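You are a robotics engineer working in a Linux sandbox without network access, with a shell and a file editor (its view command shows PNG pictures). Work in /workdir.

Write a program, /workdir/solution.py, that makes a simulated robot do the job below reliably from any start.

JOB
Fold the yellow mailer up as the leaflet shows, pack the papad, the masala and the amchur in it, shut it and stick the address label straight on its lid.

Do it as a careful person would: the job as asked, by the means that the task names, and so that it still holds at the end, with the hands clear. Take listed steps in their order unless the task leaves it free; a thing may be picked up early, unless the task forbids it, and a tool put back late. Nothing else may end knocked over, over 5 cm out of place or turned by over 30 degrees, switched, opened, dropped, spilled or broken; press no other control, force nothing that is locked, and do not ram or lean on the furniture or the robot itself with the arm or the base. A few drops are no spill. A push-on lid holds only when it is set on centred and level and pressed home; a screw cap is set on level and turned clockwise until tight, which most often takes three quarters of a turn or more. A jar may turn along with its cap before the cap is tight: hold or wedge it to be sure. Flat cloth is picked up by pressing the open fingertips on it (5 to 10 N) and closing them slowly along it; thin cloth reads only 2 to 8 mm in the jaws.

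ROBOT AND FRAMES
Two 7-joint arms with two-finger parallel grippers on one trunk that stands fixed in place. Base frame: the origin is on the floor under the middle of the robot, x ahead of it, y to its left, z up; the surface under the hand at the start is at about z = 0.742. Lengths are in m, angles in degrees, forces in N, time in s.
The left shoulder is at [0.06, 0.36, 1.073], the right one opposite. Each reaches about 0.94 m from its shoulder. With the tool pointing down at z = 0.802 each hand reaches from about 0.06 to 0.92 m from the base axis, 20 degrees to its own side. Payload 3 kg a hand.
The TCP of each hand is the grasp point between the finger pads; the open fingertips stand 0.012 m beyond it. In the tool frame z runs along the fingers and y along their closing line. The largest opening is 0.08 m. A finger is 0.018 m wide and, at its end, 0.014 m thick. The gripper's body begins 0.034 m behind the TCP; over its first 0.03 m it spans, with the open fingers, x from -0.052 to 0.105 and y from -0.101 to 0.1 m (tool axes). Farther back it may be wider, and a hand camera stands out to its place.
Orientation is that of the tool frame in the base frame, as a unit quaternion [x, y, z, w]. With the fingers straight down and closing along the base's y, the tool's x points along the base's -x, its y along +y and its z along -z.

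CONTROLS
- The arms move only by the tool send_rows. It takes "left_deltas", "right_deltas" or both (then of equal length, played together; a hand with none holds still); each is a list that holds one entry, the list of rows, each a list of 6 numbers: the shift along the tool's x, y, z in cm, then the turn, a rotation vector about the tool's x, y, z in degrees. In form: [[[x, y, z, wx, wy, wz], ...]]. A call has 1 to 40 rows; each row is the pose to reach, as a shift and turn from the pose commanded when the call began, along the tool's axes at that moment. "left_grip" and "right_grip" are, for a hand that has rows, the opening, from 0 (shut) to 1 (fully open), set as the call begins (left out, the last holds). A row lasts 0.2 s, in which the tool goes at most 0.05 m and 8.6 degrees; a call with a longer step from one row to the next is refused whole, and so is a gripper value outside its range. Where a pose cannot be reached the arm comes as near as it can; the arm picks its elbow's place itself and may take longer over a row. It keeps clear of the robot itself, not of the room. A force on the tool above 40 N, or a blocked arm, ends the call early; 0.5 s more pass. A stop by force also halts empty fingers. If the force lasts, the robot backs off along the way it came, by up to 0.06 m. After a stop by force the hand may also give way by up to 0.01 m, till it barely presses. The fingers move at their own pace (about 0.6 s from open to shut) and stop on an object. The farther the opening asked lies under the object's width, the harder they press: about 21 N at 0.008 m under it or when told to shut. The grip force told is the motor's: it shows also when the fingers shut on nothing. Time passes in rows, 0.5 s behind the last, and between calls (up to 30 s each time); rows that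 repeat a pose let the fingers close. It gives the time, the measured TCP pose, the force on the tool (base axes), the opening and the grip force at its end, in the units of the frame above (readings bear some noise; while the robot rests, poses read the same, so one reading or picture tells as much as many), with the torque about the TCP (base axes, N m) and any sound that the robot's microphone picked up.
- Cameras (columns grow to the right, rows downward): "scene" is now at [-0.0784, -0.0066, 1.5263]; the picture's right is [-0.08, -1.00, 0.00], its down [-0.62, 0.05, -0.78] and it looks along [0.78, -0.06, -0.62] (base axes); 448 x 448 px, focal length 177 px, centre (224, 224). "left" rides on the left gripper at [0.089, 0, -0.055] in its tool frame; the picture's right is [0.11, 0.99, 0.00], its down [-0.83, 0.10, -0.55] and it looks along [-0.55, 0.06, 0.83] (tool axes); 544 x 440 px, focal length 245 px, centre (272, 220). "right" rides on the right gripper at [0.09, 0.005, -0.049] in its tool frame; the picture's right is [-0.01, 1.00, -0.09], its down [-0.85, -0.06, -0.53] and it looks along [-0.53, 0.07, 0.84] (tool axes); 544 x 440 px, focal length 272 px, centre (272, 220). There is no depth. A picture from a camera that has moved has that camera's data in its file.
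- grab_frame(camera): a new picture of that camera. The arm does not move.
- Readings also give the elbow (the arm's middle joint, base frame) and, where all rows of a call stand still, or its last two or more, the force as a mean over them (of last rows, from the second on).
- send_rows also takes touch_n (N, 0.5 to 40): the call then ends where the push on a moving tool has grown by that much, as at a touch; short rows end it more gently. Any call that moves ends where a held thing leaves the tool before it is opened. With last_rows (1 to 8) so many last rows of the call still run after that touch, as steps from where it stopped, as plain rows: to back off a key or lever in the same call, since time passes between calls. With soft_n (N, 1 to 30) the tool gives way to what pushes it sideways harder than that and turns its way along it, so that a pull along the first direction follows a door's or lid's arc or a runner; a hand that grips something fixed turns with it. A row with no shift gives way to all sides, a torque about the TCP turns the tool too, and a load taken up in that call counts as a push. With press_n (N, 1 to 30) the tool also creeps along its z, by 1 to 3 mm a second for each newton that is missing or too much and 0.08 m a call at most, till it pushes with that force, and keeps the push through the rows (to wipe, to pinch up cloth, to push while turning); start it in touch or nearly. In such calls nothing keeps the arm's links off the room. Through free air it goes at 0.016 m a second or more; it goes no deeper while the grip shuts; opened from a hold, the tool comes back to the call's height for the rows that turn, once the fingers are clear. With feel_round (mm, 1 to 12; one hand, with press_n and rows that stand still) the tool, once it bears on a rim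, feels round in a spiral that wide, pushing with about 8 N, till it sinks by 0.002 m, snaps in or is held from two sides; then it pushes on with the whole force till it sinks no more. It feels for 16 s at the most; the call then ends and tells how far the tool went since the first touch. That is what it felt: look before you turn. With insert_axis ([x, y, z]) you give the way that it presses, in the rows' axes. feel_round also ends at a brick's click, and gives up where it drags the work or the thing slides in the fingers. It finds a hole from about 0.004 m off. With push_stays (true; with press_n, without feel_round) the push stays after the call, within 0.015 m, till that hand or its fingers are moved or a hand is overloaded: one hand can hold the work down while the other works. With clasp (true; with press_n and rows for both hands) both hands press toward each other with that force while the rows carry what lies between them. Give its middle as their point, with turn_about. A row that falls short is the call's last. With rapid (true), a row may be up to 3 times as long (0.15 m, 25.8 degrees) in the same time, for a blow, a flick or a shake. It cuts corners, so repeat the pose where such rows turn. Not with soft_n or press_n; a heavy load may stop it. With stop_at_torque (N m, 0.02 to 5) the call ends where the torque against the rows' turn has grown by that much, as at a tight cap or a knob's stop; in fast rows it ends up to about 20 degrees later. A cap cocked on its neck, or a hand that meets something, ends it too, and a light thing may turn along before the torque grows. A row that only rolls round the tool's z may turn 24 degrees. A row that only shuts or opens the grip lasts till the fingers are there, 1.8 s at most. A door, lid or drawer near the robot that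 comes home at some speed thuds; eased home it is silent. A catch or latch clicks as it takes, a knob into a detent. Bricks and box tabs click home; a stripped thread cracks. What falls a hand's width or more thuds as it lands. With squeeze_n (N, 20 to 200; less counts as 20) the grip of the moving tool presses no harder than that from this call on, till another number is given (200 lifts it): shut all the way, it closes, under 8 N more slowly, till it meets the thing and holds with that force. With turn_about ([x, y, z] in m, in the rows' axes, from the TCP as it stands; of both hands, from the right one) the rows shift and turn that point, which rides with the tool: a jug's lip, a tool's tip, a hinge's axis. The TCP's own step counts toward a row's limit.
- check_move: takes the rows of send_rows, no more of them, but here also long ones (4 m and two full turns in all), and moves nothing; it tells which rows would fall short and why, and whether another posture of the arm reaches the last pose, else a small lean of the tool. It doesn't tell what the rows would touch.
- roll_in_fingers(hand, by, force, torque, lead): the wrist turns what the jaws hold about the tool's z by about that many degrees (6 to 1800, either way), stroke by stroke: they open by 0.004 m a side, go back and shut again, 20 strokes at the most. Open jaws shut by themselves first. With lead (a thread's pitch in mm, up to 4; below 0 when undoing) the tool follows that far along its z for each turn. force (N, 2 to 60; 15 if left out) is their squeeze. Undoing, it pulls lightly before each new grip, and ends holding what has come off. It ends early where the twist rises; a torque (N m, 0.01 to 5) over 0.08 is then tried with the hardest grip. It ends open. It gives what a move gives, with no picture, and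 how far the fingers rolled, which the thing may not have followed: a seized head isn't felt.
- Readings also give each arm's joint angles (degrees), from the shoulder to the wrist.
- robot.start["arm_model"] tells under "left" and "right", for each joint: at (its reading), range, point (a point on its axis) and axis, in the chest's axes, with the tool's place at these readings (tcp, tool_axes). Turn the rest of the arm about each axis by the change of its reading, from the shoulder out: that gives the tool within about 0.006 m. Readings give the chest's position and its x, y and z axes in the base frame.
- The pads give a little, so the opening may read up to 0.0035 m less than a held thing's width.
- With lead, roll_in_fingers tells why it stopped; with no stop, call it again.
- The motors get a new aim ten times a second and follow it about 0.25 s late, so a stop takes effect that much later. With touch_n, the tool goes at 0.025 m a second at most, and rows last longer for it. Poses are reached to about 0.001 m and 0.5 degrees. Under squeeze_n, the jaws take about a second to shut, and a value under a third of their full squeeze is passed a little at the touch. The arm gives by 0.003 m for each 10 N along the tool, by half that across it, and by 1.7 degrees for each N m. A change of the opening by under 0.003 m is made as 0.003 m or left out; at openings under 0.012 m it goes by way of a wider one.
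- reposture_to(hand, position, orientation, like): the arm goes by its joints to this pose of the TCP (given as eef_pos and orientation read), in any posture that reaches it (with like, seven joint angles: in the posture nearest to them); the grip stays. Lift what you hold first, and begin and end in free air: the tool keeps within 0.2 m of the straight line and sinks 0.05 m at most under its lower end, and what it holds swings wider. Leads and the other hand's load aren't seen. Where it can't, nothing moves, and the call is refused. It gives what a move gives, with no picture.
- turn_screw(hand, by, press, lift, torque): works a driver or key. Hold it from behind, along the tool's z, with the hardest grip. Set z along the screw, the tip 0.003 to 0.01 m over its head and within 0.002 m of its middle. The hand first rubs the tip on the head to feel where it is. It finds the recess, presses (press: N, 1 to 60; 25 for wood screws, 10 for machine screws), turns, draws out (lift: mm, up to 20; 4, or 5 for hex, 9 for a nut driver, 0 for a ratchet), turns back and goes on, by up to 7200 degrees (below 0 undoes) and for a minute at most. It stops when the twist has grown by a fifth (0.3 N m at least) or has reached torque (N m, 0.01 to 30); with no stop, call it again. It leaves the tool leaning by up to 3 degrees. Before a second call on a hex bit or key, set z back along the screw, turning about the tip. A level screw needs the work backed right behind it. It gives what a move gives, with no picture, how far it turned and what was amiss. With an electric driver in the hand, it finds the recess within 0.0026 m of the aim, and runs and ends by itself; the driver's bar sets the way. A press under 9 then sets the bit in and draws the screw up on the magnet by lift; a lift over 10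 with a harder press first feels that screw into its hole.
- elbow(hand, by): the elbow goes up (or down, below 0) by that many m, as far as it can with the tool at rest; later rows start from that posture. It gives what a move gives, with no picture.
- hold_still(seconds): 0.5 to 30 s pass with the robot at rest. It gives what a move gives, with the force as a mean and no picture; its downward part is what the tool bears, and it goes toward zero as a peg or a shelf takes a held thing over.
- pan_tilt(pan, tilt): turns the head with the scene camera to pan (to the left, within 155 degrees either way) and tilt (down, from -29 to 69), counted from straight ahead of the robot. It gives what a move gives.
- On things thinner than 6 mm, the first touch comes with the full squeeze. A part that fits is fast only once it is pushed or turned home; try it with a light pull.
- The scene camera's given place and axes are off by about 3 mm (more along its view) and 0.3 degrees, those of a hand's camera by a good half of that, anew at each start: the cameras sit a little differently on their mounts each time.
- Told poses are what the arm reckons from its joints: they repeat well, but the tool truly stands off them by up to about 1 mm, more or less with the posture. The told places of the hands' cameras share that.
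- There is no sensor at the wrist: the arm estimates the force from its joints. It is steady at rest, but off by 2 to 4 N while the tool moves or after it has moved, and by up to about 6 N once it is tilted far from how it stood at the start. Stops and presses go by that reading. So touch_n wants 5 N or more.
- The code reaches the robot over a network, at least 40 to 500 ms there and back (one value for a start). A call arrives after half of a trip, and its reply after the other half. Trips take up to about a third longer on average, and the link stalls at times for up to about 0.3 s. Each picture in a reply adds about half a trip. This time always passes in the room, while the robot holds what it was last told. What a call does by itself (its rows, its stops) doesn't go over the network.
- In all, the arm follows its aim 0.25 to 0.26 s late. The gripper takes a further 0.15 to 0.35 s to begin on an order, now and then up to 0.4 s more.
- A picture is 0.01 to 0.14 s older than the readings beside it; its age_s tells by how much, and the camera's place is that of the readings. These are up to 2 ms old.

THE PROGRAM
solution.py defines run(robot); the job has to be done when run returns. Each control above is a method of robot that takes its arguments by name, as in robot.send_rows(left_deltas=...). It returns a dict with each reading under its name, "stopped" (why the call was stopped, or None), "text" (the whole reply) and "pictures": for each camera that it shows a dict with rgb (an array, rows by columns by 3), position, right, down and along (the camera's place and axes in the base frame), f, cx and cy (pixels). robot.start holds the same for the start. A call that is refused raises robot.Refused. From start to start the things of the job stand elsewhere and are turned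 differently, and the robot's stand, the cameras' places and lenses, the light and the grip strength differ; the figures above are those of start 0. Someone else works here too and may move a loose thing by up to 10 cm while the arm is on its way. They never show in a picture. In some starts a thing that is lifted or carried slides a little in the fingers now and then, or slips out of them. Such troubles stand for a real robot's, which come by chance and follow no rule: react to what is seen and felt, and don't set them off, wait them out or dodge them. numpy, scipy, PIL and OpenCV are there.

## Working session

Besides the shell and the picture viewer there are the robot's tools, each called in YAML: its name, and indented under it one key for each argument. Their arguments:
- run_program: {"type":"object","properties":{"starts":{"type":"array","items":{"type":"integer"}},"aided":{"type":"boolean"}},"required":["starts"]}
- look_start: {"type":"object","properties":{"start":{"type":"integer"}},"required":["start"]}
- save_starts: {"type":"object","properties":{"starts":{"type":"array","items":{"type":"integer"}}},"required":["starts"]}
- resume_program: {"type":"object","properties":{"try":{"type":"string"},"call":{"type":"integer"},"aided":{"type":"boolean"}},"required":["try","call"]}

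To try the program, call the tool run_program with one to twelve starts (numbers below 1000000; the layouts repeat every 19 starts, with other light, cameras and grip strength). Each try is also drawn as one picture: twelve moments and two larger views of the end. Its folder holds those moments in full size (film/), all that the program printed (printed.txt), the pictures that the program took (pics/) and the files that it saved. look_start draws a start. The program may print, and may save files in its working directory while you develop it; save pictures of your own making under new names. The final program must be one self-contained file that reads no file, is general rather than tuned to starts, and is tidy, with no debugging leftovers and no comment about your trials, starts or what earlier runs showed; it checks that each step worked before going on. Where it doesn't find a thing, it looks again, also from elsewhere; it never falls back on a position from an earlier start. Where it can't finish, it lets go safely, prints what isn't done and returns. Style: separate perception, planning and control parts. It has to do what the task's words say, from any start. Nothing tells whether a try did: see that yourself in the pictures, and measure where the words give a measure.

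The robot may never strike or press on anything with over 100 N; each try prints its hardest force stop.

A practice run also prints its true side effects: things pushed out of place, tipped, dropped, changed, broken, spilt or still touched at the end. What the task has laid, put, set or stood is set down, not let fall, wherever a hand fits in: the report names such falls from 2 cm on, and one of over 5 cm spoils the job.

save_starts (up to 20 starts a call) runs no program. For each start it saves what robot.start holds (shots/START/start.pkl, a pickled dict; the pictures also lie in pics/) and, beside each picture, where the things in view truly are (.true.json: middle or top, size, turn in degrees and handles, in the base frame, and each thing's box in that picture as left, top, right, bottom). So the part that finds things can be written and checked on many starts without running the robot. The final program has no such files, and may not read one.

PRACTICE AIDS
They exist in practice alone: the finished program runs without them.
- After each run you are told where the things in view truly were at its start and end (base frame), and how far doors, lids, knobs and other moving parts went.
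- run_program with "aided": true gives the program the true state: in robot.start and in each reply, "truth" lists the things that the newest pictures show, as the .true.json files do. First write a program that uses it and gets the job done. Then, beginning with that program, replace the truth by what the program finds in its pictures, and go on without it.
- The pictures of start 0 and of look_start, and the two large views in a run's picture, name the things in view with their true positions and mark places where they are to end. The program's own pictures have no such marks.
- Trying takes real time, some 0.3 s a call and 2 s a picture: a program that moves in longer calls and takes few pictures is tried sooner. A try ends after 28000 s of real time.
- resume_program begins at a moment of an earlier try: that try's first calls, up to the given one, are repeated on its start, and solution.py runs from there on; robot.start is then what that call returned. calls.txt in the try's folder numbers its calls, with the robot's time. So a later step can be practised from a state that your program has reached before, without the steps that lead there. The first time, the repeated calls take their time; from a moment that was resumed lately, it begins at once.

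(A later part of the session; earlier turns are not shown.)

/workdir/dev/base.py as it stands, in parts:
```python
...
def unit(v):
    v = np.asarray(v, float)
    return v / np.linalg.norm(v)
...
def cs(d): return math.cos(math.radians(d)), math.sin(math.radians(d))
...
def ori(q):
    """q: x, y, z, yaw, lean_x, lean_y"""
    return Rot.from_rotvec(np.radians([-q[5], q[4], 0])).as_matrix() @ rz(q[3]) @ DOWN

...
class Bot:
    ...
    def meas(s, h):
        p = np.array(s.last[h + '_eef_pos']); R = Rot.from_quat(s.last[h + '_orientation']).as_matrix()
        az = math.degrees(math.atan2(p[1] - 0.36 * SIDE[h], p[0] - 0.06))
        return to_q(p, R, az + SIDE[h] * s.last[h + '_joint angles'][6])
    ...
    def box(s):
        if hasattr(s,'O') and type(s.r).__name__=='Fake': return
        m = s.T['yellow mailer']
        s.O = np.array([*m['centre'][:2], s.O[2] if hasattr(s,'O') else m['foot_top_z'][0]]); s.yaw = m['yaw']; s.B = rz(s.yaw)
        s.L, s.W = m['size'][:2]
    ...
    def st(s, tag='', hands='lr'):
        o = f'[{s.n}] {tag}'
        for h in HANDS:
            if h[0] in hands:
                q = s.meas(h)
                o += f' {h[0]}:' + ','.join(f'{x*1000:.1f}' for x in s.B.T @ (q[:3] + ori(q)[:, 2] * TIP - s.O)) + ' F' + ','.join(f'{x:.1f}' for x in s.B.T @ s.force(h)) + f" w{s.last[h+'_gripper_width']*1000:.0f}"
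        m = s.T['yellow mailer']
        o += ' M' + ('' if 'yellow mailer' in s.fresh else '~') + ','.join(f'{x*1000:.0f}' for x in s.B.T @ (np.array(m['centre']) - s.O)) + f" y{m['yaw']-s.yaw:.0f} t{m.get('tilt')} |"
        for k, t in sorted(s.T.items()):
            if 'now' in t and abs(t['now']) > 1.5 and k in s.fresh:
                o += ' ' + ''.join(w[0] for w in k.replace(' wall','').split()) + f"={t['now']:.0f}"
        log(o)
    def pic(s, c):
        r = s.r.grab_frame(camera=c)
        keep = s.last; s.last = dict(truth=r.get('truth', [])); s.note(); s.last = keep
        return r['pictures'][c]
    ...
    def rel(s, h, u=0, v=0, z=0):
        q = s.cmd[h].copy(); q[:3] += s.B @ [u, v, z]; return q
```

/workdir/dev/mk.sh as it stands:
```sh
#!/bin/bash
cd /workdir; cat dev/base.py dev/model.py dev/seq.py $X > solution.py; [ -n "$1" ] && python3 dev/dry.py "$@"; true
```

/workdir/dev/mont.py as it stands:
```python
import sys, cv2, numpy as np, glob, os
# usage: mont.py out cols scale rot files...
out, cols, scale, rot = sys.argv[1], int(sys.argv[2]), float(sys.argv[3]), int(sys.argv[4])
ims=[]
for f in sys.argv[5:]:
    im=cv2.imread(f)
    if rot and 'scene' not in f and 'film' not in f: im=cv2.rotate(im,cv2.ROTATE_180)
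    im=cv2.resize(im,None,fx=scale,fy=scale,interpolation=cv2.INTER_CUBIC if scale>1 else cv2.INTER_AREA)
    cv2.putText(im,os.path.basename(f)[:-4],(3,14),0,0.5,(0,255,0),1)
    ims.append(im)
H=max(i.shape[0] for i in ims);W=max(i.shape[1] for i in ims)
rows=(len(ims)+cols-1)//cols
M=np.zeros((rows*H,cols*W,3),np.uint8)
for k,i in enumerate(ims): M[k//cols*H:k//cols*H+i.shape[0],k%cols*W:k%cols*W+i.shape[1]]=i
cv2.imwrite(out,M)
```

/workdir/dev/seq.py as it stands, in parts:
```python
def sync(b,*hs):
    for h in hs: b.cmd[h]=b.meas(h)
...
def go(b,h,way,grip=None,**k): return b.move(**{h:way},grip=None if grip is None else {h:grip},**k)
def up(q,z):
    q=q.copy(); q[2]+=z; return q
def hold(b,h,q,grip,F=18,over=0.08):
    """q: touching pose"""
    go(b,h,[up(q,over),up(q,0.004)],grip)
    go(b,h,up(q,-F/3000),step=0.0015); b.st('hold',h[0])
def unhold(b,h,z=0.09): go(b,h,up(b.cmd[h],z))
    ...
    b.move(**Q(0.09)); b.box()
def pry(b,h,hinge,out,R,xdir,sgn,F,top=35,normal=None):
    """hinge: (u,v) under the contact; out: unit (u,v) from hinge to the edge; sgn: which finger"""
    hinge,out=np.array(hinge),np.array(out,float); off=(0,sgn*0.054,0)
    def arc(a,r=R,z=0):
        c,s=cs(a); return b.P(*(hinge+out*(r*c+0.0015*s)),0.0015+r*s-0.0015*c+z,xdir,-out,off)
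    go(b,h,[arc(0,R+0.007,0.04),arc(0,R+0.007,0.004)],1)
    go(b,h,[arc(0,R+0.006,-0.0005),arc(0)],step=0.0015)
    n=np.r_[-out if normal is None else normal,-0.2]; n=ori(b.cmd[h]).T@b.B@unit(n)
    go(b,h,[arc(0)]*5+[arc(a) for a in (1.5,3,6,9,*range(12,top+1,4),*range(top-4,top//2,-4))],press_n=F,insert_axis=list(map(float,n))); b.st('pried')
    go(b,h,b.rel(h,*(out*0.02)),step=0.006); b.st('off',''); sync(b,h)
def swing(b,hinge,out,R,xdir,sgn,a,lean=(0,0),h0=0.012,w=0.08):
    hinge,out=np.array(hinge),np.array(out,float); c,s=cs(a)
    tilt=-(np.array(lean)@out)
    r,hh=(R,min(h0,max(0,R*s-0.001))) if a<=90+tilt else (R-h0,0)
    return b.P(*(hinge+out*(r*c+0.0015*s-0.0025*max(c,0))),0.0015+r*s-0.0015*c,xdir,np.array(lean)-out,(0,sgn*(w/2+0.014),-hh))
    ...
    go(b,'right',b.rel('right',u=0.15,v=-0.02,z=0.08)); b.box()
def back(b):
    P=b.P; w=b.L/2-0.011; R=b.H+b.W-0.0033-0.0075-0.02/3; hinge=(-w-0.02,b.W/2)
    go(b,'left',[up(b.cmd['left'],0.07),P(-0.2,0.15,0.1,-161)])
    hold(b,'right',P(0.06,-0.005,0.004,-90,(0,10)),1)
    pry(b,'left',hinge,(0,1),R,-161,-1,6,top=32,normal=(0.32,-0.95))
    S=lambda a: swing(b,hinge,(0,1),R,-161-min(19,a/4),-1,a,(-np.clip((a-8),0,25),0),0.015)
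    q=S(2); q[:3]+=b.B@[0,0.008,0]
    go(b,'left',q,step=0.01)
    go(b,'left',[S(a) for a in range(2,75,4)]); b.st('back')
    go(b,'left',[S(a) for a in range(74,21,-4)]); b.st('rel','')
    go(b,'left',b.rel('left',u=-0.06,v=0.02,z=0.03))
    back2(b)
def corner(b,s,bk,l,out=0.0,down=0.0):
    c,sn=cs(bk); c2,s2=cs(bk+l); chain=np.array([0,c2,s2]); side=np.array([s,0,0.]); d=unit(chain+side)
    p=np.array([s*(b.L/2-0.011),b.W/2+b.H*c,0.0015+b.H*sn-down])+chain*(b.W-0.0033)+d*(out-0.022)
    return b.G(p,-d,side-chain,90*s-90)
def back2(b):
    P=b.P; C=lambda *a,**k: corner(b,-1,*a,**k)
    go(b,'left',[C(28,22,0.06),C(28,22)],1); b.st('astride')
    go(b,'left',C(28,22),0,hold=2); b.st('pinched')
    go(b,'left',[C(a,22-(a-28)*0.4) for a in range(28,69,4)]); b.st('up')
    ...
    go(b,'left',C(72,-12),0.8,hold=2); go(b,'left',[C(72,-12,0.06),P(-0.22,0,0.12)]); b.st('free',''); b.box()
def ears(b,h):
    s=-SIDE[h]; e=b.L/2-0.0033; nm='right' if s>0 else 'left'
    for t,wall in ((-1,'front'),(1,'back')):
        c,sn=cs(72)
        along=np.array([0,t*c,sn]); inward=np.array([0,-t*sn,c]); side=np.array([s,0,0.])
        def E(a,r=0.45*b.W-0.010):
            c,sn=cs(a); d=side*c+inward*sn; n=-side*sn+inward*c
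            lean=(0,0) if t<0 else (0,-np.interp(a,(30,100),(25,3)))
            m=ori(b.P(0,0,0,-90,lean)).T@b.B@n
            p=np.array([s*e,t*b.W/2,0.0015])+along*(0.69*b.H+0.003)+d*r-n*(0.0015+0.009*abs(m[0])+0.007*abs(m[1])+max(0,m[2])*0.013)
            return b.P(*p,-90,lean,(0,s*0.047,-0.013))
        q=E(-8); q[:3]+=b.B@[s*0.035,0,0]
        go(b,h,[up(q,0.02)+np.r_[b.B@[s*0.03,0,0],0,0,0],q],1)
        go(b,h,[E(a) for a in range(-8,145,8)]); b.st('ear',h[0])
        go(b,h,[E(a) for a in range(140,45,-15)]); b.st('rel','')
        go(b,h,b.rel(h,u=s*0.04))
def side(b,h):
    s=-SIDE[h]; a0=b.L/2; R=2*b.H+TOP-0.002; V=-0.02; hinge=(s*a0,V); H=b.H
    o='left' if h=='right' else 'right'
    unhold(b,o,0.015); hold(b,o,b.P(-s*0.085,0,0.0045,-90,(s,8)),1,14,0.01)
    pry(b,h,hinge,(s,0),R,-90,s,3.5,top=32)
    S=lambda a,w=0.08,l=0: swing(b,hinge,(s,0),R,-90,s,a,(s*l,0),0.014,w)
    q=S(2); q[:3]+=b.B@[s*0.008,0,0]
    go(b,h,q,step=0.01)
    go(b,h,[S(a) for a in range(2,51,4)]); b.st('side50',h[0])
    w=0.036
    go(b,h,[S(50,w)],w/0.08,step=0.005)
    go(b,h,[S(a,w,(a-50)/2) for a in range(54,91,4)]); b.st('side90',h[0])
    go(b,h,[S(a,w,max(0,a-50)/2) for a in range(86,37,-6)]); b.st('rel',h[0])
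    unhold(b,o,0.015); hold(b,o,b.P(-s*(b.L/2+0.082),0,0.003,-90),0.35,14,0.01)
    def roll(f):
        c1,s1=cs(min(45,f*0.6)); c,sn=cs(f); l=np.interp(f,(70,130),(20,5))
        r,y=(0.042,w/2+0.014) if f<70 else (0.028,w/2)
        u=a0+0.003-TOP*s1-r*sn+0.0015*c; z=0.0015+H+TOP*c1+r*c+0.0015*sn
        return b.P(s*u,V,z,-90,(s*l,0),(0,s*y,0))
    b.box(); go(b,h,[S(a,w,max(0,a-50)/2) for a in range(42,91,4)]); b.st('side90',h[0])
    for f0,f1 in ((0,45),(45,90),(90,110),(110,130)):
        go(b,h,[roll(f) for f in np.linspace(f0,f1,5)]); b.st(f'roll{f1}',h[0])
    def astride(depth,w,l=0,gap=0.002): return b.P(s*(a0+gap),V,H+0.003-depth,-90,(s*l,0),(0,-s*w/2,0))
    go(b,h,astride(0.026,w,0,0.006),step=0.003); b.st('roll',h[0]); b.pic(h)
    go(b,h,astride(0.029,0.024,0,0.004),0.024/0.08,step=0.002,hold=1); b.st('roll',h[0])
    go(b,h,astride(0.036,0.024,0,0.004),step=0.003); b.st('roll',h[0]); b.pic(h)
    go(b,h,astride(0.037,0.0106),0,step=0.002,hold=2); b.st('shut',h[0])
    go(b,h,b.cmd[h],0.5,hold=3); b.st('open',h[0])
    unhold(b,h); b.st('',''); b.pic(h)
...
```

run_program:
  starts: [0,1,2,5,11,13]
  aided: true

```text
start 0: the program ran to its end; ended at 6 s after 7 calls; force stops 0; side effects: none; picture: runs/025_start0/film.png
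truly, at the start (base frame, m): yellow mailer middle [0.52, -0.26, 0.744], turned -100.0 degrees; papad middle [0.598, 0.066, 0.751], turned 90.0 degrees; yellow mailer inside top [0.524, -0.261, 0.745], turned -100.0 degrees; masala middle [0.574, 0.168, 0.752], turned -62.0 degrees; amchur middle [0.802, -0.16, 0.753], turned -111.0 degrees; address label middle [0.692, -0.547, 0.818], turned -119.0 degrees; yellow mailer right back ear middle [0.58, -0.388, 0.744], turned to 0.0 degrees (shut 90.0, open 0.0); yellow mailer right outer wall middle [0.497, -0.384, 0.744], turned to -0.0 degrees (shut 90.0, open 0.0); yellow mailer right wall top middle [0.491, -0.419, 0.744], turned to -0.0 degrees (shut 90.0, open 0.0); yellow mailer right inner wall middle [0.485, -0.452, 0.744], turned to -0.0 degrees (shut 90.0, open 0.0); yellow mailer back wall middle [0.603, -0.276, 0.744], turned to -0.0 degrees (shut 90.0, open 0.0); yellow mailer right lid wing middle [0.665, -0.395, 0.744], turned to 0.0 degrees (shut 90.0, open 0.0); yellow mailer right front ear middle [0.418, -0.358, 0.744], turned to -0.0 degrees (shut 90.0, open 0.0); yellow mailer lid middle [0.683, -0.291, 0.744], turned to -0.0 degrees (shut 90.0, open 0.0); yellow mailer front wall middle [0.438, -0.245, 0.744], turned to -0.0 degrees (shut 90.0, open 0.0); yellow mailer left inner wall middle [0.555, -0.069, 0.744], turned to -0.0 degrees (shut 90.0, open 0.0)
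truly, at the end (base frame, m): yellow mailer middle [0.52, -0.26, 0.744], turned -100.0 degrees; papad middle [0.598, 0.066, 0.751], turned 90.0 degrees; yellow mailer inside top [0.524, -0.261, 0.745], turned -100.0 degrees; masala middle [0.574, 0.168, 0.752], turned -62.0 degrees; amchur middle [0.802, -0.16, 0.753], turned -111.0 degrees; address label middle [0.692, -0.547, 0.818], turned -119.0 degrees; label feeder middle [0.732, -0.569, 0.78], turned -119.0 degrees; yellow mailer left inner wall middle [0.555, -0.069, 0.744], turned to -0.0 degrees (shut 90.0, open 0.0); yellow mailer right lid wing middle [0.665, -0.395, 0.744], turned to 0.0 degrees (shut 90.0, open 0.0); yellow mailer left wall top middle [0.549, -0.102, 0.744], turned to -0.0 degrees (shut 90.0, open 0.0); yellow mailer left back ear middle [0.622, -0.163, 0.744], turned to 0.0 degrees (shut 90.0, open 0.0); yellow mailer left outer wall middle [0.543, -0.136, 0.744], turned to -0.0 degrees (shut 90.0, open 0.0); yellow mailer right back ear middle [0.58, -0.388, 0.744], turned to 0.0 degrees (shut 90.0, open 0.0); yellow mailer left lid wing middle [0.703, -0.186, 0.744], turned to 0.0 degrees (shut 90.0, open 0.0); yellow mailer right inner wall middle [0.485, -0.452, 0.744], turned to -0.0 degrees (shut 90.0, open 0.0); yellow mailer tuck flap middle [0.761, -0.305, 0.744], turned to -0.0 degrees (shut 90.0, open 0.0)
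truly, parts that move: yellow mailer right back ear turns from 90 (shut) to 0 (open) degrees: 0 at the start, 0 to 0 on the way, 0 at the end; yellow mailer right outer wall turns from 90 (shut) to 0 (open) degrees: -0 at the start, -0 to -0 on the way, -0 at the end; yellow mailer right wall top turns from 90 (shut) to 0 (open) degrees: -0 at the start, -0 to -0 on the way, -0 at the end; yellow mailer right inner wall turns from 90 (shut) to 0 (open) degrees: -0 at the start, -0 to -0 on the way, -0 at the end; yellow mailer back wall turns from 90 (shut) to 0 (open) degrees: -0 at the start, -0 to -0 on the way, -0 at the end; yellow mailer right lid wing turns from 90 (shut) to 0 (open) degrees: 0 at the start, 0 to 0 on the way, 0 at the end; yellow mailer right front ear turns from 90 (shut) to 0 (open) degrees: -0 at the start, -0 to -0 on the way, -0 at the end; yellow mailer lid turns from 90 (shut) to 0 (open) degrees: -0 at the start, -0 to -0 on the way, -0 at the end

start 1: the program ran to its end; ended at 7 s after 7 calls; force stops 0; side effects: none; picture: runs/025_start1/film.png
truly, at the start (base frame, m): yellow mailer middle [0.55, -0.05, 0.743], turned -104.0 degrees; papad middle [0.538, 0.202, 0.75], turned 65.0 degrees; yellow mailer inside top [0.555, -0.051, 0.744], turned -104.0 degrees; masala middle [0.59, 0.313, 0.751], turned -50.0 degrees; amchur middle [0.7, 0.273, 0.751], turned 118.0 degrees; address label middle [0.724, -0.361, 0.817], turned -104.0 degrees; yellow mailer right back ear middle [0.606, -0.176, 0.743], turned to 0.0 degrees (shut 90.0, open 0.0); yellow mailer right wall top middle [0.512, -0.2, 0.743], turned to -0.0 degrees (shut 90.0, open 0.0); yellow mailer right inner wall middle [0.504, -0.233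, 0.743], turned to -0.0 degrees (shut 90.0, open 0.0); yellow mailer right lid wing middle [0.692, -0.189, 0.743], turned to 0.0 degrees (shut 90.0, open 0.0); yellow mailer right outer wall middle [0.521, -0.166, 0.743], turned to -0.0 degrees (shut 90.0, open 0.0); yellow mailer back wall middle [0.634, -0.071, 0.743], turned to -0.0 degrees (shut 90.0, open 0.0); label feeder middle [0.768, -0.372, 0.779], turned -104.0 degrees; yellow mailer lid middle [0.716, -0.092, 0.743], turned to -0.0 degrees (shut 90.0, open 0.0); yellow mailer right front ear middle [0.442, -0.135, 0.743], turned to -0.0 degrees (shut 90.0, open 0.0); yellow mailer left inner wall middle [0.597, 0.133, 0.743], turned to -0.0 degrees (shut 90.0, open 0.0)
truly, at the end (base frame, m): yellow mailer middle [0.55, -0.05, 0.743], turned -104.0 degrees; papad middle [0.538, 0.202, 0.75], turned 65.0 degrees; yellow mailer inside top [0.555, -0.051, 0.744], turned -104.0 degrees; masala middle [0.59, 0.313, 0.751], turned -50.0 degrees; amchur middle [0.7, 0.273, 0.751], turned 118.0 degrees; address label middle [0.724, -0.361, 0.817], turned -104.0 degrees; label feeder middle [0.768, -0.372, 0.779], turned -104.0 degrees; yellow mailer left inner wall middle [0.597, 0.133, 0.743], turned to -0.0 degrees (shut 90.0, open 0.0); yellow mailer left wall top middle [0.588, 0.1, 0.743], turned to -0.0 degrees (shut 90.0, open 0.0); yellow mailer right lid wing middle [0.692, -0.189, 0.743], turned to 0.0 degrees (shut 90.0, open 0.0); yellow mailer left outer wall middle [0.58, 0.066, 0.743], turned to -0.0 degrees (shut 90.0, open 0.0); yellow mailer left front ear middle [0.495, 0.076, 0.743], turned to -0.0 degrees (shut 90.0, open 0.0); yellow mailer right back ear middle [0.606, -0.176, 0.743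], turned to 0.0 degrees (shut 90.0, open 0.0); yellow mailer left back ear middle [0.659, 0.034, 0.743], turned to 0.0 degrees (shut 90.0, open 0.0); yellow mailer tuck flap middle [0.794, -0.112, 0.743], turned to -0.0 degrees (shut 90.0, open 0.0); yellow mailer lid middle [0.716, -0.092, 0.743], turned to -0.0 degrees (shut 90.0, open 0.0)
truly, parts that move: yellow mailer right back ear turns from 90 (shut) to 0 (open) degrees: 0 at the start, 0 to 0 on the way, 0 at the end; yellow mailer right wall top turns from 90 (shut) to 0 (open) degrees: -0 at the start, -0 to -0 on the way, -0 at the end; yellow mailer right inner wall turns from 90 (shut) to 0 (open) degrees: -0 at the start, -0 to -0 on the way, -0 at the end; yellow mailer right lid wing turns from 90 (shut) to 0 (open) degrees: 0 at the start, 0 to 0 on the way, 0 at the end; yellow mailer right outer wall turns from 90 (shut) to 0 (open) degrees: -0 at the start, -0 to -0 on the way, -0 at the end; yellow mailer back wall turns from 90 (shut) to 0 (open) degrees: -0 at the start, -0 to -0 on the way, -0 at the end; yellow mailer lid turns from 90 (shut) to 0 (open) degrees: -0 at the start, -0 to -0 on the way, -0 at the end; yellow mailer right front ear turns from 90 (shut) to 0 (open) degrees: -0 at the start, -0 to -0 on the way, -0 at the end

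start 2: the program ran to its end; ended at 8 s after 7 calls; force stops 0; side effects: none; picture: runs/025_start2/film.png
truly, at the start (base frame, m): yellow mailer middle [0.556, -0.086, 0.736], turned -105.0 degrees; papad middle [0.75, 0.143, 0.743], turned 168.0 degrees; yellow mailer inside top [0.56, -0.087, 0.737], turned -105.0 degrees; masala middle [0.517, 0.314, 0.745], turned 95.0 degrees; amchur middle [0.418, 0.195, 0.744], turned 73.0 degrees; address label middle [0.656, -0.449, 0.81], turned -117.0 degrees; yellow mailer right outer wall middle [0.524, -0.204, 0.736], turned to -0.0 degrees (shut 90.0, open 0.0); yellow mailer left inner wall middle [0.603, 0.089, 0.736], turned to 0.0 degrees (shut 90.0, open 0.0); yellow mailer right wall top middle [0.516, -0.233, 0.736], turned to -0.0 degrees (shut 90.0, open 0.0); yellow mailer right front ear middle [0.453, -0.176, 0.736], turned to -0.0 degrees (shut 90.0, open 0.0); yellow mailer right inner wall middle [0.509, -0.261, 0.736], turned to 0.0 degrees (shut 90.0, open 0.0); yellow mailer right back ear middle [0.6, -0.216, 0.736], turned to 0.0 degrees (shut 90.0, open 0.0); yellow mailer left wall top middle [0.596, 0.061, 0.736], turned to -0.0 degrees (shut 90.0, open 0.0); yellow mailer front wall middle [0.482, -0.066, 0.736], turned to 0.0 degrees (shut 90.0, open 0.0); yellow mailer back wall middle [0.631, -0.106, 0.736], turned to -0.0 degrees (shut 90.0, open 0.0); yellow mailer left front ear middle [0.512, 0.044, 0.736], turned to -0.0 degrees (shut 90.0, open 0.0)
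truly, at the end (base frame, m): yellow mailer middle [0.556, -0.086, 0.736], turned -105.0 degrees; papad middle [0.75, 0.143, 0.743], turned 168.0 degrees; yellow mailer inside top [0.56, -0.087, 0.737], turned -105.0 degrees; masala middle [0.517, 0.314, 0.745], turned 95.0 degrees; amchur middle [0.418, 0.195, 0.744], turned 73.0 degrees; address label middle [0.656, -0.449, 0.81], turned -117.0 degrees; label feeder middle [0.696, -0.469, 0.772], turned -117.0 degrees; yellow mailer left inner wall middle [0.603, 0.089, 0.736], turned to 0.0 degrees (shut 90.0, open 0.0); yellow mailer left wall top middle [0.596, 0.061, 0.736], turned to -0.0 degrees (shut 90.0, open 0.0); yellow mailer left front ear middle [0.512, 0.044, 0.736], turned to -0.0 degrees (shut 90.0, open 0.0); yellow mailer left outer wall middle [0.588, 0.032, 0.736], turned to -0.0 degrees (shut 90.0, open 0.0); yellow mailer right lid wing middle [0.677, -0.225, 0.736], turned to 0.0 degrees (shut 90.0, open 0.0); yellow mailer left back ear middle [0.659, 0.004, 0.736], turned to 0.0 degrees (shut 90.0, open 0.0); yellow mailer right back ear middle [0.6, -0.216, 0.736], turned to 0.0 degrees (shut 90.0, open 0.0); yellow mailer right inner wall middle [0.509, -0.261, 0.736], turned to 0.0 degrees (shut 90.0, open 0.0); yellow mailer right outer wall middle [0.524, -0.204, 0.736], turned to -0.0 degrees (shut 90.0, open 0.0)
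truly, parts that move: yellow mailer right outer wall turns from 90 (shut) to 0 (open) degrees: -0 at the start, -0 to -0 on the way, -0 at the end; yellow mailer left inner wall turns from 90 (shut) to 0 (open) degrees: 0 at the start, 0 to 0 on the way, 0 at the end; yellow mailer right wall top turns from 90 (shut) to 0 (open) degrees: -0 at the start, -0 to -0 on the way, -0 at the end; yellow mailer right front ear turns from 90 (shut) to 0 (open) degrees: -0 at the start, -0 to -0 on the way, -0 at the end; yellow mailer right inner wall turns from 90 (shut) to 0 (open) degrees: 0 at the start, 0 to 0 on the way, 0 at the end; yellow mailer right back ear turns from 90 (shut) to 0 (open) degrees: 0 at the start, 0 to 0 on the way, 0 at the end; yellow mailer left wall top turns from 90 (shut) to 0 (open) degrees: -0 at the start, -0 to -0 on the way, -0 at the end; yellow mailer front wall turns from 90 (shut) to 0 (open) degrees: 0 at the start, 0 to 0 on the way, 0 at the end

start 5: the program ran to its end; ended at 6 s after 7 calls; force stops 0; side effects: none; picture: runs/025_start5/film.png
truly, at the start (base frame, m): yellow mailer middle [0.464, -0.139, 0.745], turned -114.0 degrees; papad middle [0.498, 0.193, 0.752], turned -143.0 degrees; yellow mailer inside top [0.468, -0.141, 0.747], turned -114.0 degrees; masala middle [0.576, 0.148, 0.753], turned -70.0 degrees; amchur middle [0.711, 0.032, 0.754], turned 131.0 degrees; address label middle [0.599, -0.498, 0.819], turned -63.0 degrees; yellow mailer right back ear middle [0.491, -0.28, 0.745], turned to 0.0 degrees (shut 90.0, open 0.0); yellow mailer right lid wing middle [0.571, -0.304, 0.745], turned to 0.0 degrees (shut 90.0, open 0.0); yellow mailer right wall top middle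 [0.399, -0.284, 0.745], turned to 0.0 degrees (shut 90.0, open 0.0); yellow mailer right inner wall middle [0.387, -0.313, 0.745], turned to 0.0 degrees (shut 90.0, open 0.0); yellow mailer right outer wall middle [0.413, -0.255, 0.745], turned to -0.0 degrees (shut 90.0, open 0.0); label feeder middle [0.64, -0.477, 0.781], turned -63.0 degrees; yellow mailer back wall middle [0.54, -0.173, 0.745], turned to -0.0 degrees (shut 90.0, open 0.0); yellow mailer lid middle [0.615, -0.206, 0.745], turned to -0.0 degrees (shut 90.0, open 0.0); yellow mailer left inner wall middle [0.541, 0.034, 0.745], turned to -0.0 degrees (shut 90.0, open 0.0); yellow mailer right front ear middle [0.341, -0.214, 0.745], turned to -0.0 degrees (shut 90.0, open 0.0)
truly, at the end (base frame, m): yellow mailer middle [0.464, -0.139, 0.745], turned -114.0 degrees; papad middle [0.498, 0.193, 0.752], turned -143.0 degrees; yellow mailer inside top [0.468, -0.141, 0.747], turned -114.0 degrees; masala middle [0.576, 0.148, 0.753], turned -70.0 degrees; amchur middle [0.711, 0.032, 0.754], turned 131.0 degrees; address label middle [0.599, -0.498, 0.819], turned -63.0 degrees; label feeder middle [0.64, -0.477, 0.781], turned -63.0 degrees; yellow mailer left inner wall middle [0.541, 0.034, 0.745], turned to -0.0 degrees (shut 90.0, open 0.0); yellow mailer left wall top middle [0.529, 0.006, 0.745], turned to -0.0 degrees (shut 90.0, open 0.0); yellow mailer left outer wall middle [0.516, -0.024, 0.745], turned to -0.0 degrees (shut 90.0, open 0.0); yellow mailer right lid wing middle [0.571, -0.304, 0.745], turned to 0.0 degrees (shut 90.0, open 0.0); yellow mailer left back ear middle [0.587, -0.065, 0.745], turned to 0.0 degrees (shut 90.0, open 0.0); yellow mailer left front ear middle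 [0.437, 0.002, 0.745], turned to -0.0 degrees (shut 90.0, open 0.0); yellow mailer right back ear middle [0.491, -0.28, 0.745], turned to 0.0 degrees (shut 90.0, open 0.0); yellow mailer left lid wing middle [0.659, -0.108, 0.745], turned to 0.0 degrees (shut 90.0, open 0.0); yellow mailer tuck flap middle [0.686, -0.238, 0.745], turned to -0.0 degrees (shut 90.0, open 0.0)
truly, parts that move: yellow mailer right back ear turns from 90 (shut) to 0 (open) degrees: 0 at the start, 0 to 0 on the way, 0 at the end; yellow mailer right lid wing turns from 90 (shut) to 0 (open) degrees: 0 at the start, 0 to 0 on the way, 0 at the end; yellow mailer right wall top turns from 90 (shut) to 0 (open) degrees: 0 at the start, 0 to 0 on the way, 0 at the end; yellow mailer right inner wall turns from 90 (shut) to 0 (open) degrees: 0 at the start, 0 to 0 on the way, 0 at the end; yellow mailer right outer wall turns from 90 (shut) to 0 (open) degrees: -0 at the start, -0 to -0 on the way, -0 at the end; yellow mailer back wall turns from 90 (shut) to 0 (open) degrees: -0 at the start, -0 to -0 on the way, -0 at the end; yellow mailer lid turns from 90 (shut) to 0 (open) degrees: -0 at the start, -0 to -0 on the way, -0 at the end; yellow mailer left inner wall turns from 90 (shut) to 0 (open) degrees: -0 at the start, -0 to -0 on the way, -0 at the end

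start 11: the program ran to its end; ended at 6 s after 7 calls; force stops 0; side effects: none; picture: runs/025_start11/film.png
truly, at the start (base frame, m): yellow mailer middle [0.6, -0.261, 0.74], turned 27.0 degrees; papad middle [0.69, 0.031, 0.748], turned 87.0 degrees; yellow mailer inside top [0.599, -0.257, 0.741], turned 27.0 degrees; masala middle [0.817, 0.105, 0.749], turned -166.0 degrees; amchur middle [0.78, -0.087, 0.748], turned 135.0 degrees; address label middle [0.629, -0.625, 0.814], turned -101.0 degrees; yellow mailer left wall top middle [0.47, -0.327, 0.74], turned to -0.0 degrees (shut 90.0, open 0.0); yellow mailer tuck flap middle [0.494, -0.05, 0.74], turned to -0.0 degrees (shut 90.0, open 0.0); yellow mailer left inner wall middle [0.442, -0.341, 0.74], turned to -0.0 degrees (shut 90.0, open 0.0); yellow mailer left outer wall middle [0.497, -0.313, 0.74], turned to -0.0 degrees (shut 90.0, open 0.0); yellow mailer left back ear middle [0.469, -0.238, 0.74], turned to 0.0 degrees (shut 90.0, open 0.0); yellow mailer left front ear middle [0.541, -0.38, 0.74], turned to -0.0 degrees (shut 90.0, open 0.0); yellow mailer right lid wing middle [0.614, -0.074, 0.74], turned to 0.0 degrees (shut 90.0, open 0.0); yellow mailer left lid wing middle [0.442, -0.161, 0.74], turned to 0.0 degrees (shut 90.0, open 0.0); yellow mailer lid middle [0.528, -0.118, 0.74], turned to -0.0 degrees (shut 90.0, open 0.0); yellow mailer back wall middle [0.564, -0.188, 0.74], turned to -0.0 degrees (shut 90.0, open 0.0)
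truly, at the end (base frame, m): yellow mailer middle [0.6, -0.261, 0.74], turned 27.0 degrees; papad middle [0.69, 0.031, 0.748], turned 87.0 degrees; yellow mailer inside top [0.599, -0.257, 0.741], turned 27.0 degrees; masala middle [0.817, 0.105, 0.749], turned -166.0 degrees; amchur middle [0.78, -0.087, 0.748], turned 135.0 degrees; address label middle [0.629, -0.625, 0.814], turned -101.0 degrees; label feeder middle [0.674, -0.633, 0.776], turned -101.0 degrees; yellow mailer right lid wing middle [0.614, -0.074, 0.74], turned to 0.0 degrees (shut 90.0, open 0.0); yellow mailer right back ear middle [0.66, -0.142, 0.74], turned to 0.0 degrees (shut 90.0, open 0.0); yellow mailer right inner wall middle [0.758, -0.182, 0.74], turned to -0.0 degrees (shut 90.0, open 0.0); yellow mailer right wall top middle [0.731, -0.195, 0.74], turned to -0.0 degrees (shut 90.0, open 0.0); yellow mailer left front ear middle [0.541, -0.38, 0.74], turned to -0.0 degrees (shut 90.0, open 0.0); yellow mailer right outer wall middle [0.704, -0.209, 0.74], turned to -0.0 degrees (shut 90.0, open 0.0); yellow mailer tuck flap middle [0.494, -0.05, 0.74], turned to -0.0 degrees (shut 90.0, open 0.0); yellow mailer lid middle [0.528, -0.118, 0.74], turned to -0.0 degrees (shut 90.0, open 0.0); yellow mailer front wall middle [0.637, -0.333, 0.74], turned to 0.0 degrees (shut 90.0, open 0.0)
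truly, parts that move: yellow mailer left wall top turns from 90 (shut) to 0 (open) degrees: -0 at the start, -0 to -0 on the way, -0 at the end; yellow mailer tuck flap turns from 90 (shut) to 0 (open) degrees: -0 at the start, -0 to -0 on the way, -0 at the end; yellow mailer left inner wall turns from 90 (shut) to 0 (open) degrees: -0 at the start, -0 to -0 on the way, -0 at the end; yellow mailer left outer wall turns from 90 (shut) to 0 (open) degrees: -0 at the start, -0 to -0 on the way, -0 at the end; yellow mailer left back ear turns from 90 (shut) to 0 (open) degrees: 0 at the start, 0 to 0 on the way, 0 at the end; yellow mailer left front ear turns from 90 (shut) to 0 (open) degrees: -0 at the start, -0 to -0 on the way, -0 at the end; yellow mailer right lid wing turns from 90 (shut) to 0 (open) degrees: 0 at the start, 0 to 0 on the way, 0 at the end; yellow mailer left lid wing turns from 90 (shut) to 0 (open) degrees: 0 at the start, 0 to 0 on the way, 0 at the end

start 13: the program ran to its end; ended at 8 s after 7 calls; force stops 0; side effects: none; picture: runs/025_start13/film.png
truly, at the start (base frame, m): yellow mailer middle [0.721, -0.013, 0.733], turned 64.0 degrees; papad middle [0.802, 0.337, 0.741], turned 59.0 degrees; yellow mailer inside top [0.717, -0.012, 0.735], turned 64.0 degrees; masala middle [0.71, 0.343, 0.742], turned -147.0 degrees; amchur middle [0.718, 0.251, 0.742], turned -22.0 degrees; address label middle [0.636, -0.282, 0.807], turned -111.0 degrees; yellow mailer tuck flap middle [0.511, 0.087, 0.733], turned to -0.0 degrees (shut 90.0, open 0.0); yellow mailer right lid wing middle [0.618, 0.14, 0.733], turned to 0.0 degrees (shut 90.0, open 0.0); yellow mailer lid middle [0.578, 0.055, 0.733],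 turned to -0.0 degrees (shut 90.0, open 0.0); yellow mailer left back ear middle [0.605, -0.074, 0.733], turned to 0.0 degrees (shut 90.0, open 0.0); yellow mailer left wall top middle [0.659, -0.143, 0.733], turned to -0.0 degrees (shut 90.0, open 0.0); yellow mailer left inner wall middle [0.646, -0.17, 0.733], turned to 0.0 degrees (shut 90.0, open 0.0); yellow mailer left outer wall middle [0.672, -0.116, 0.733], turned to -0.0 degrees (shut 90.0, open 0.0); yellow mailer left lid wing middle [0.537, -0.03, 0.733], turned to 0.0 degrees (shut 90.0, open 0.0); yellow mailer right back ear middle [0.695, 0.115, 0.733], turned to 0.0 degrees (shut 90.0, open 0.0); label feeder middle [0.678, -0.298, 0.769], turned -111.0 degrees
truly, at the end (base frame, m): yellow mailer middle [0.721, -0.013, 0.733], turned 64.0 degrees; papad middle [0.802, 0.337, 0.741], turned 59.0 degrees; yellow mailer inside top [0.717, -0.012, 0.735], turned 64.0 degrees; masala middle [0.71, 0.343, 0.742], turned -147.0 degrees; amchur middle [0.718, 0.251, 0.742], turned -22.0 degrees; address label middle [0.636, -0.282, 0.807], turned -111.0 degrees; label feeder middle [0.678, -0.298, 0.769], turned -111.0 degrees; yellow mailer left inner wall middle [0.646, -0.17, 0.733], turned to 0.0 degrees (shut 90.0, open 0.0); yellow mailer left wall top middle [0.659, -0.143, 0.733], turned to -0.0 degrees (shut 90.0, open 0.0); yellow mailer left front ear middle [0.746, -0.142, 0.733], turned to -0.0 degrees (shut 90.0, open 0.0); yellow mailer left outer wall middle [0.672, -0.116, 0.733], turned to -0.0 degrees (shut 90.0, open 0.0); yellow mailer right inner wall middle [0.796, 0.143, 0.733], turned to -0.0 degrees (shut 90.0, open 0.0); yellow mailer right wall top middle [0.783, 0.116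, 0.733], turned to -0.0 degrees (shut 90.0, open 0.0); yellow mailer right back ear middle [0.695, 0.115, 0.733], turned to 0.0 degrees (shut 90.0, open 0.0); yellow mailer left back ear middle [0.605, -0.074, 0.733], turned to 0.0 degrees (shut 90.0, open 0.0); yellow mailer right lid wing middle [0.618, 0.14, 0.733], turned to 0.0 degrees (shut 90.0, open 0.0)
truly, parts that move: yellow mailer tuck flap turns from 90 (shut) to 0 (open) degrees: -0 at the start, -0 to -0 on the way, -0 at the end; yellow mailer right lid wing turns from 90 (shut) to 0 (open) degrees: 0 at the start, 0 to 0 on the way, 0 at the end; yellow mailer lid turns from 90 (shut) to 0 (open) degrees: -0 at the start, -0 to -0 on the way, -0 at the end; yellow mailer left back ear turns from 90 (shut) to 0 (open) degrees: 0 at the start, 0 to 0 on the way, 0 at the end; yellow mailer left wall top turns from 90 (shut) to 0 (open) degrees: -0 at the start, -0 to -0 on the way, -0 at the end; yellow mailer left inner wall turns from 90 (shut) to 0 (open) degrees: 0 at the start, 0 to 0 on the way, 0 at the end; yellow mailer left outer wall turns from 90 (shut) to 0 (open) degrees: -0 at the start, -0 to -0 on the way, -0 at the end; yellow mailer left lid wing turns from 90 (shut) to 0 (open) degrees: 0 at the start, 0 to 0 on the way, 0 at the end
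```

```bash
cd /workdir; ls -l --time-style=full-iso runs/0{25,26,27,28,29,30}*/{solution.py,raw.jsonl} | cut -c35-
```

```text
7-01-05 02:25:14.939852193 +0000 runs/025_start0/raw.jsonl
7-01-05 02:25:08.146005274 +0000 runs/025_start0/solution.py
7-01-05 02:25:14.943161054 +0000 runs/025_start1/raw.jsonl
7-01-05 02:25:07.749899071 +0000 runs/025_start1/solution.py
7-01-05 02:25:29.179161654 +0000 runs/025_start11/raw.jsonl
7-01-05 02:25:21.672780299 +0000 runs/025_start11/solution.py
7-01-05 02:25:16.195161107 +0000 runs/025_start13/raw.jsonl
7-01-05 02:25:08.560729471 +0000 runs/025_start13/solution.py
7-01-05 02:25:29.443161665 +0000 runs/025_start2/raw.jsonl
7-01-05 02:25:21.886510972 +0000 runs/025_start2/solution.py
7-01-05 02:25:14.063161017 +0000 runs/025_start5/raw.jsonl
7-01-05 02:25:07.568740501 +0000 runs/025_start5/solution.pyls: cannot access 'runs/026*/solution.py': No such file or directory
ls: cannot access 'runs/026*/raw.jsonl': No such file or directory
ls: cannot access 'runs/027*/solution.py': No such file or directory
ls: cannot access 'runs/027*/raw.jsonl': No such file or directory
ls: cannot access 'runs/028*/solution.py': No such file or directory
ls: cannot access 'runs/028*/raw.jsonl': No such file or directory
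ls: cannot access 'runs/029*/solution.py': No such file or directory
ls: cannot access 'runs/029*/raw.jsonl': No such file or directory
ls: cannot access 'runs/030*/solution.py': No such file or directory
ls: cannot access 'runs/030*/raw.jsonl': No such file or directory
```

```bash
cd /workdir && ls runs/025_start0/pics/*.png; python3 dev/mont.py tmp/a.png 4 0.8 1 $(for s in 0 5 11 13; do ls runs/025_start$s/pics/00[1-9]_{left,right}.png | sort; done)
```

```text
runs/025_start0/pics/000_left.png
runs/025_start0/pics/000_right.png
runs/025_start0/pics/000_scene.png
runs/025_start0/pics/002_left.png
runs/025_start0/pics/003_right.png
runs/025_start0/pics/004_scene.png
runs/025_start0/pics/006_left.png
runs/025_start0/pics/007_right.png
```

View /workdir/tmp/a.png

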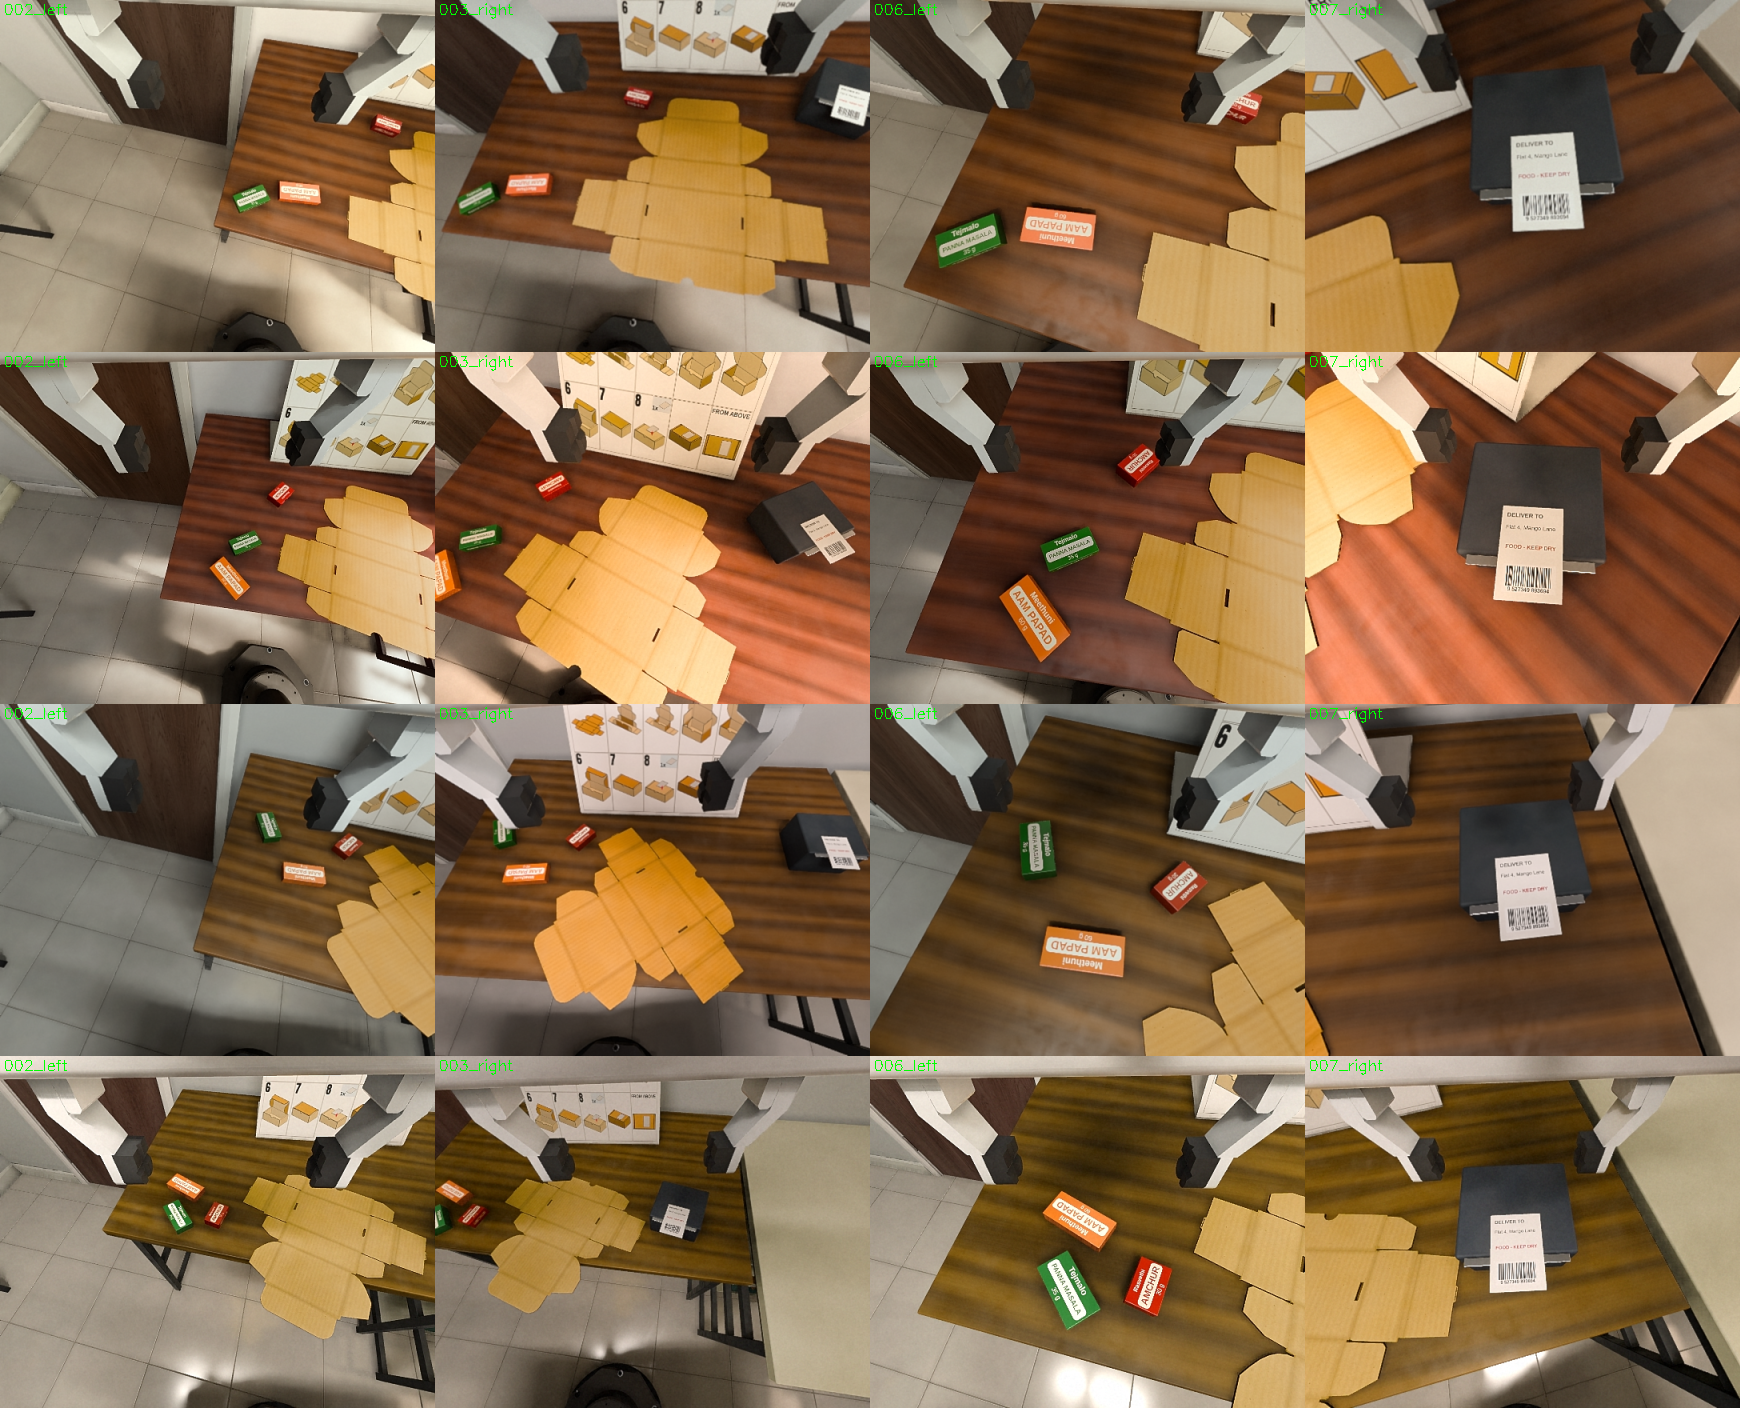

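```bash
cd /workdir && python3 - <<'E'
s=open('dev/seq.py').read()
a=s.index("def pry("); z=s.index("def swing(")
s=s[:a]+'''def pry(b,h,hinge,out,R,xdir,sgn,F,top=35,normal=None):
    """hinge: (u,v) under the contact; out: unit (u,v) from hinge to the edge; sgn: which finger"""
    hinge,out=np.array(hinge),np.array(out,float); off=(0,sgn*0.054,0)
    def arc(a,r=R,z=0):
        c,s=cs(a); return b.P(*(hinge+out*(r*c+0.0015*s)),0.0015+r*s-0.0015*c+z,xdir,-out,off)
    go(b,h,[arc(0,R+0.007,0.04),arc(0,R+0.007,0.004),arc(0,R+0.007,0.001),arc(0,R+0.007,-0.002)],1); b.st('touch',h[0])
    z=b.meas(h)[2]-arc(0)[2]+0.0002
    go(b,h,arc(0,R+0.0005,z))
    n=np.r_[-out if normal is None else normal,-0.2]; n=ori(b.cmd[h]).T@b.B@unit(n)
    go(b,h,[arc(0,R,z)]*4+[arc(a,R,z) for a in (1.5,4,8,*range(13,top+3,5),top-8,top-16,top-24)],press_n=F,insert_axis=list(map(float,n))); b.st('pried')
    go(b,h,b.rel(h,*(out*0.02))); b.st('off',''); sync(b,h)
'''+s[z:]
a=s.index("def back(b)"); z=s.index("def ears(")
s=s[:a]+'''def back(b):
    P=b.P; w=b.L/2-0.011; d=b.W-0.0033-0.0075-0.02/3; R=b.H+d; hinge=(-w-0.02,b.W/2)
    go(b,'left',[up(b.cmd['left'],0.07),P(-0.2,0.15,0.1,-161)])
    hold(b,'right',P(0.05,-0.012,0.003,-90,(0,3)),1)
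    pry(b,'left',hinge,(0,1),R,-161,-1,7,top=38,normal=(0.32,-0.95))
    def S(a,l=None):
        c,s=cs(a); h=np.interp(a,(50,80),(0.005,0.014)); r=R
        if a>90: h,r=0,R-0.014
        if l is None: l=np.clip((a-10)*0.6,0,15)
        return P(hinge[0],hinge[1]+r*c+0.0015*s-0.002*max(c,0),max(0.001,0.0015+r*s-0.0015*c-h),-161-min(19,a/4),(-np.clip(a-8,0,25),l-1),(0,-0.054,0))
    q=S(2); q[:3]+=b.B@[0,0.008,0]
    go(b,'left',[q]+[S(a) for a in range(2,87,4)]); b.st('back')
    go(b,'left',[S(a) for a in range(82,17,-8)]); b.st('rel','')
    go(b,'right',[up(b.cmd['right'],0.02),P(0.19,-0.005,0.03),P(0.19,0,0.08)]); b.box()
    hold(b,'right',P(b.L/2+0.085,0,0.004,0,(10,0)),0.85,16)
    go(b,'left',[S(a) for a in range(22,151,4)]); b.st('over')
    go(b,'left',[S(a) for a in range(146,57,-8)]); b.st('rel','')
    go(b,'left',b.rel('left',u=-0.08,v=0.01)); b.st('',''); b.pic('left')
    unhold(b,'right')
'''+s[z:]
s=s.replace("pry(b,h,hinge,(s,0),R,-90,s,3.5,top=32)","pry(b,h,(s*(a0+H+0.003),V),(s,0),H+0.0016,-90,s,7,top=48)")
s=s.replace("(s*l,0),0.014,w)","(s*l,0),np.interp(a,(45,80),(0.007,0.014)),w)")
open('dev/seq.py','w').write(s)
s=open('dev/base.py').read()
s=s.replace("""if 'now' in t and abs(t['now']) > 1.5 and k in s.fresh:
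                o += ' ' + ''.join(w[0] for w in k.replace(' wall','').split()) + f"={t['now']:.0f}\"""","""if 'now' in t and abs(t['now']) > 1.5:
                o += ' ' + ''.join(w[0] for w in k.replace(' wall','').split()) + (f"={t['now']:.0f}" if k in s.fresh else '?')""")
open('dev/base.py','w').write(s)
E
cat > dev/x.py <<'E'
def run(robot):
    b = Bot(robot); b.box(); b.H=0.056; b.O[2]=0.7377; P=b.P
    b.cmd['left'][2]-=0.005
    back(b)
    go(b,'right',b.P(0.2,0,0.09))
    hold(b,'right',b.P(b.L/2+0.082,0,0.003,-90),0.35,17); b.box()
    go(b,'left',P(-0.22,0,0.12))
    ears(b,'left'); b.pic('left'); b.box(); side(b,'left')
E
X=dev/x.py dev/mk.sh 3 runs/023_start3 23
```

```text
call 21 ears+12: 182 ('body', 'body') row 9/10 left j4
call 25 ears+12: 179 ('body', 'body') row 0/11 left unreachable
call 26 ears+13: 82 ('body', 'body') row 21/22 left j7 left unreachable
call 27 ears+14: 84 ('body', 'body') row 0/7 left unreachable
call 28 ears+15: 129 ('body', 'body') row 0/4 left unreachable
call 32 pry+5: 41 ('body', 'body') row 0/12 left j7 left unreachable
time 151 calls 54
```

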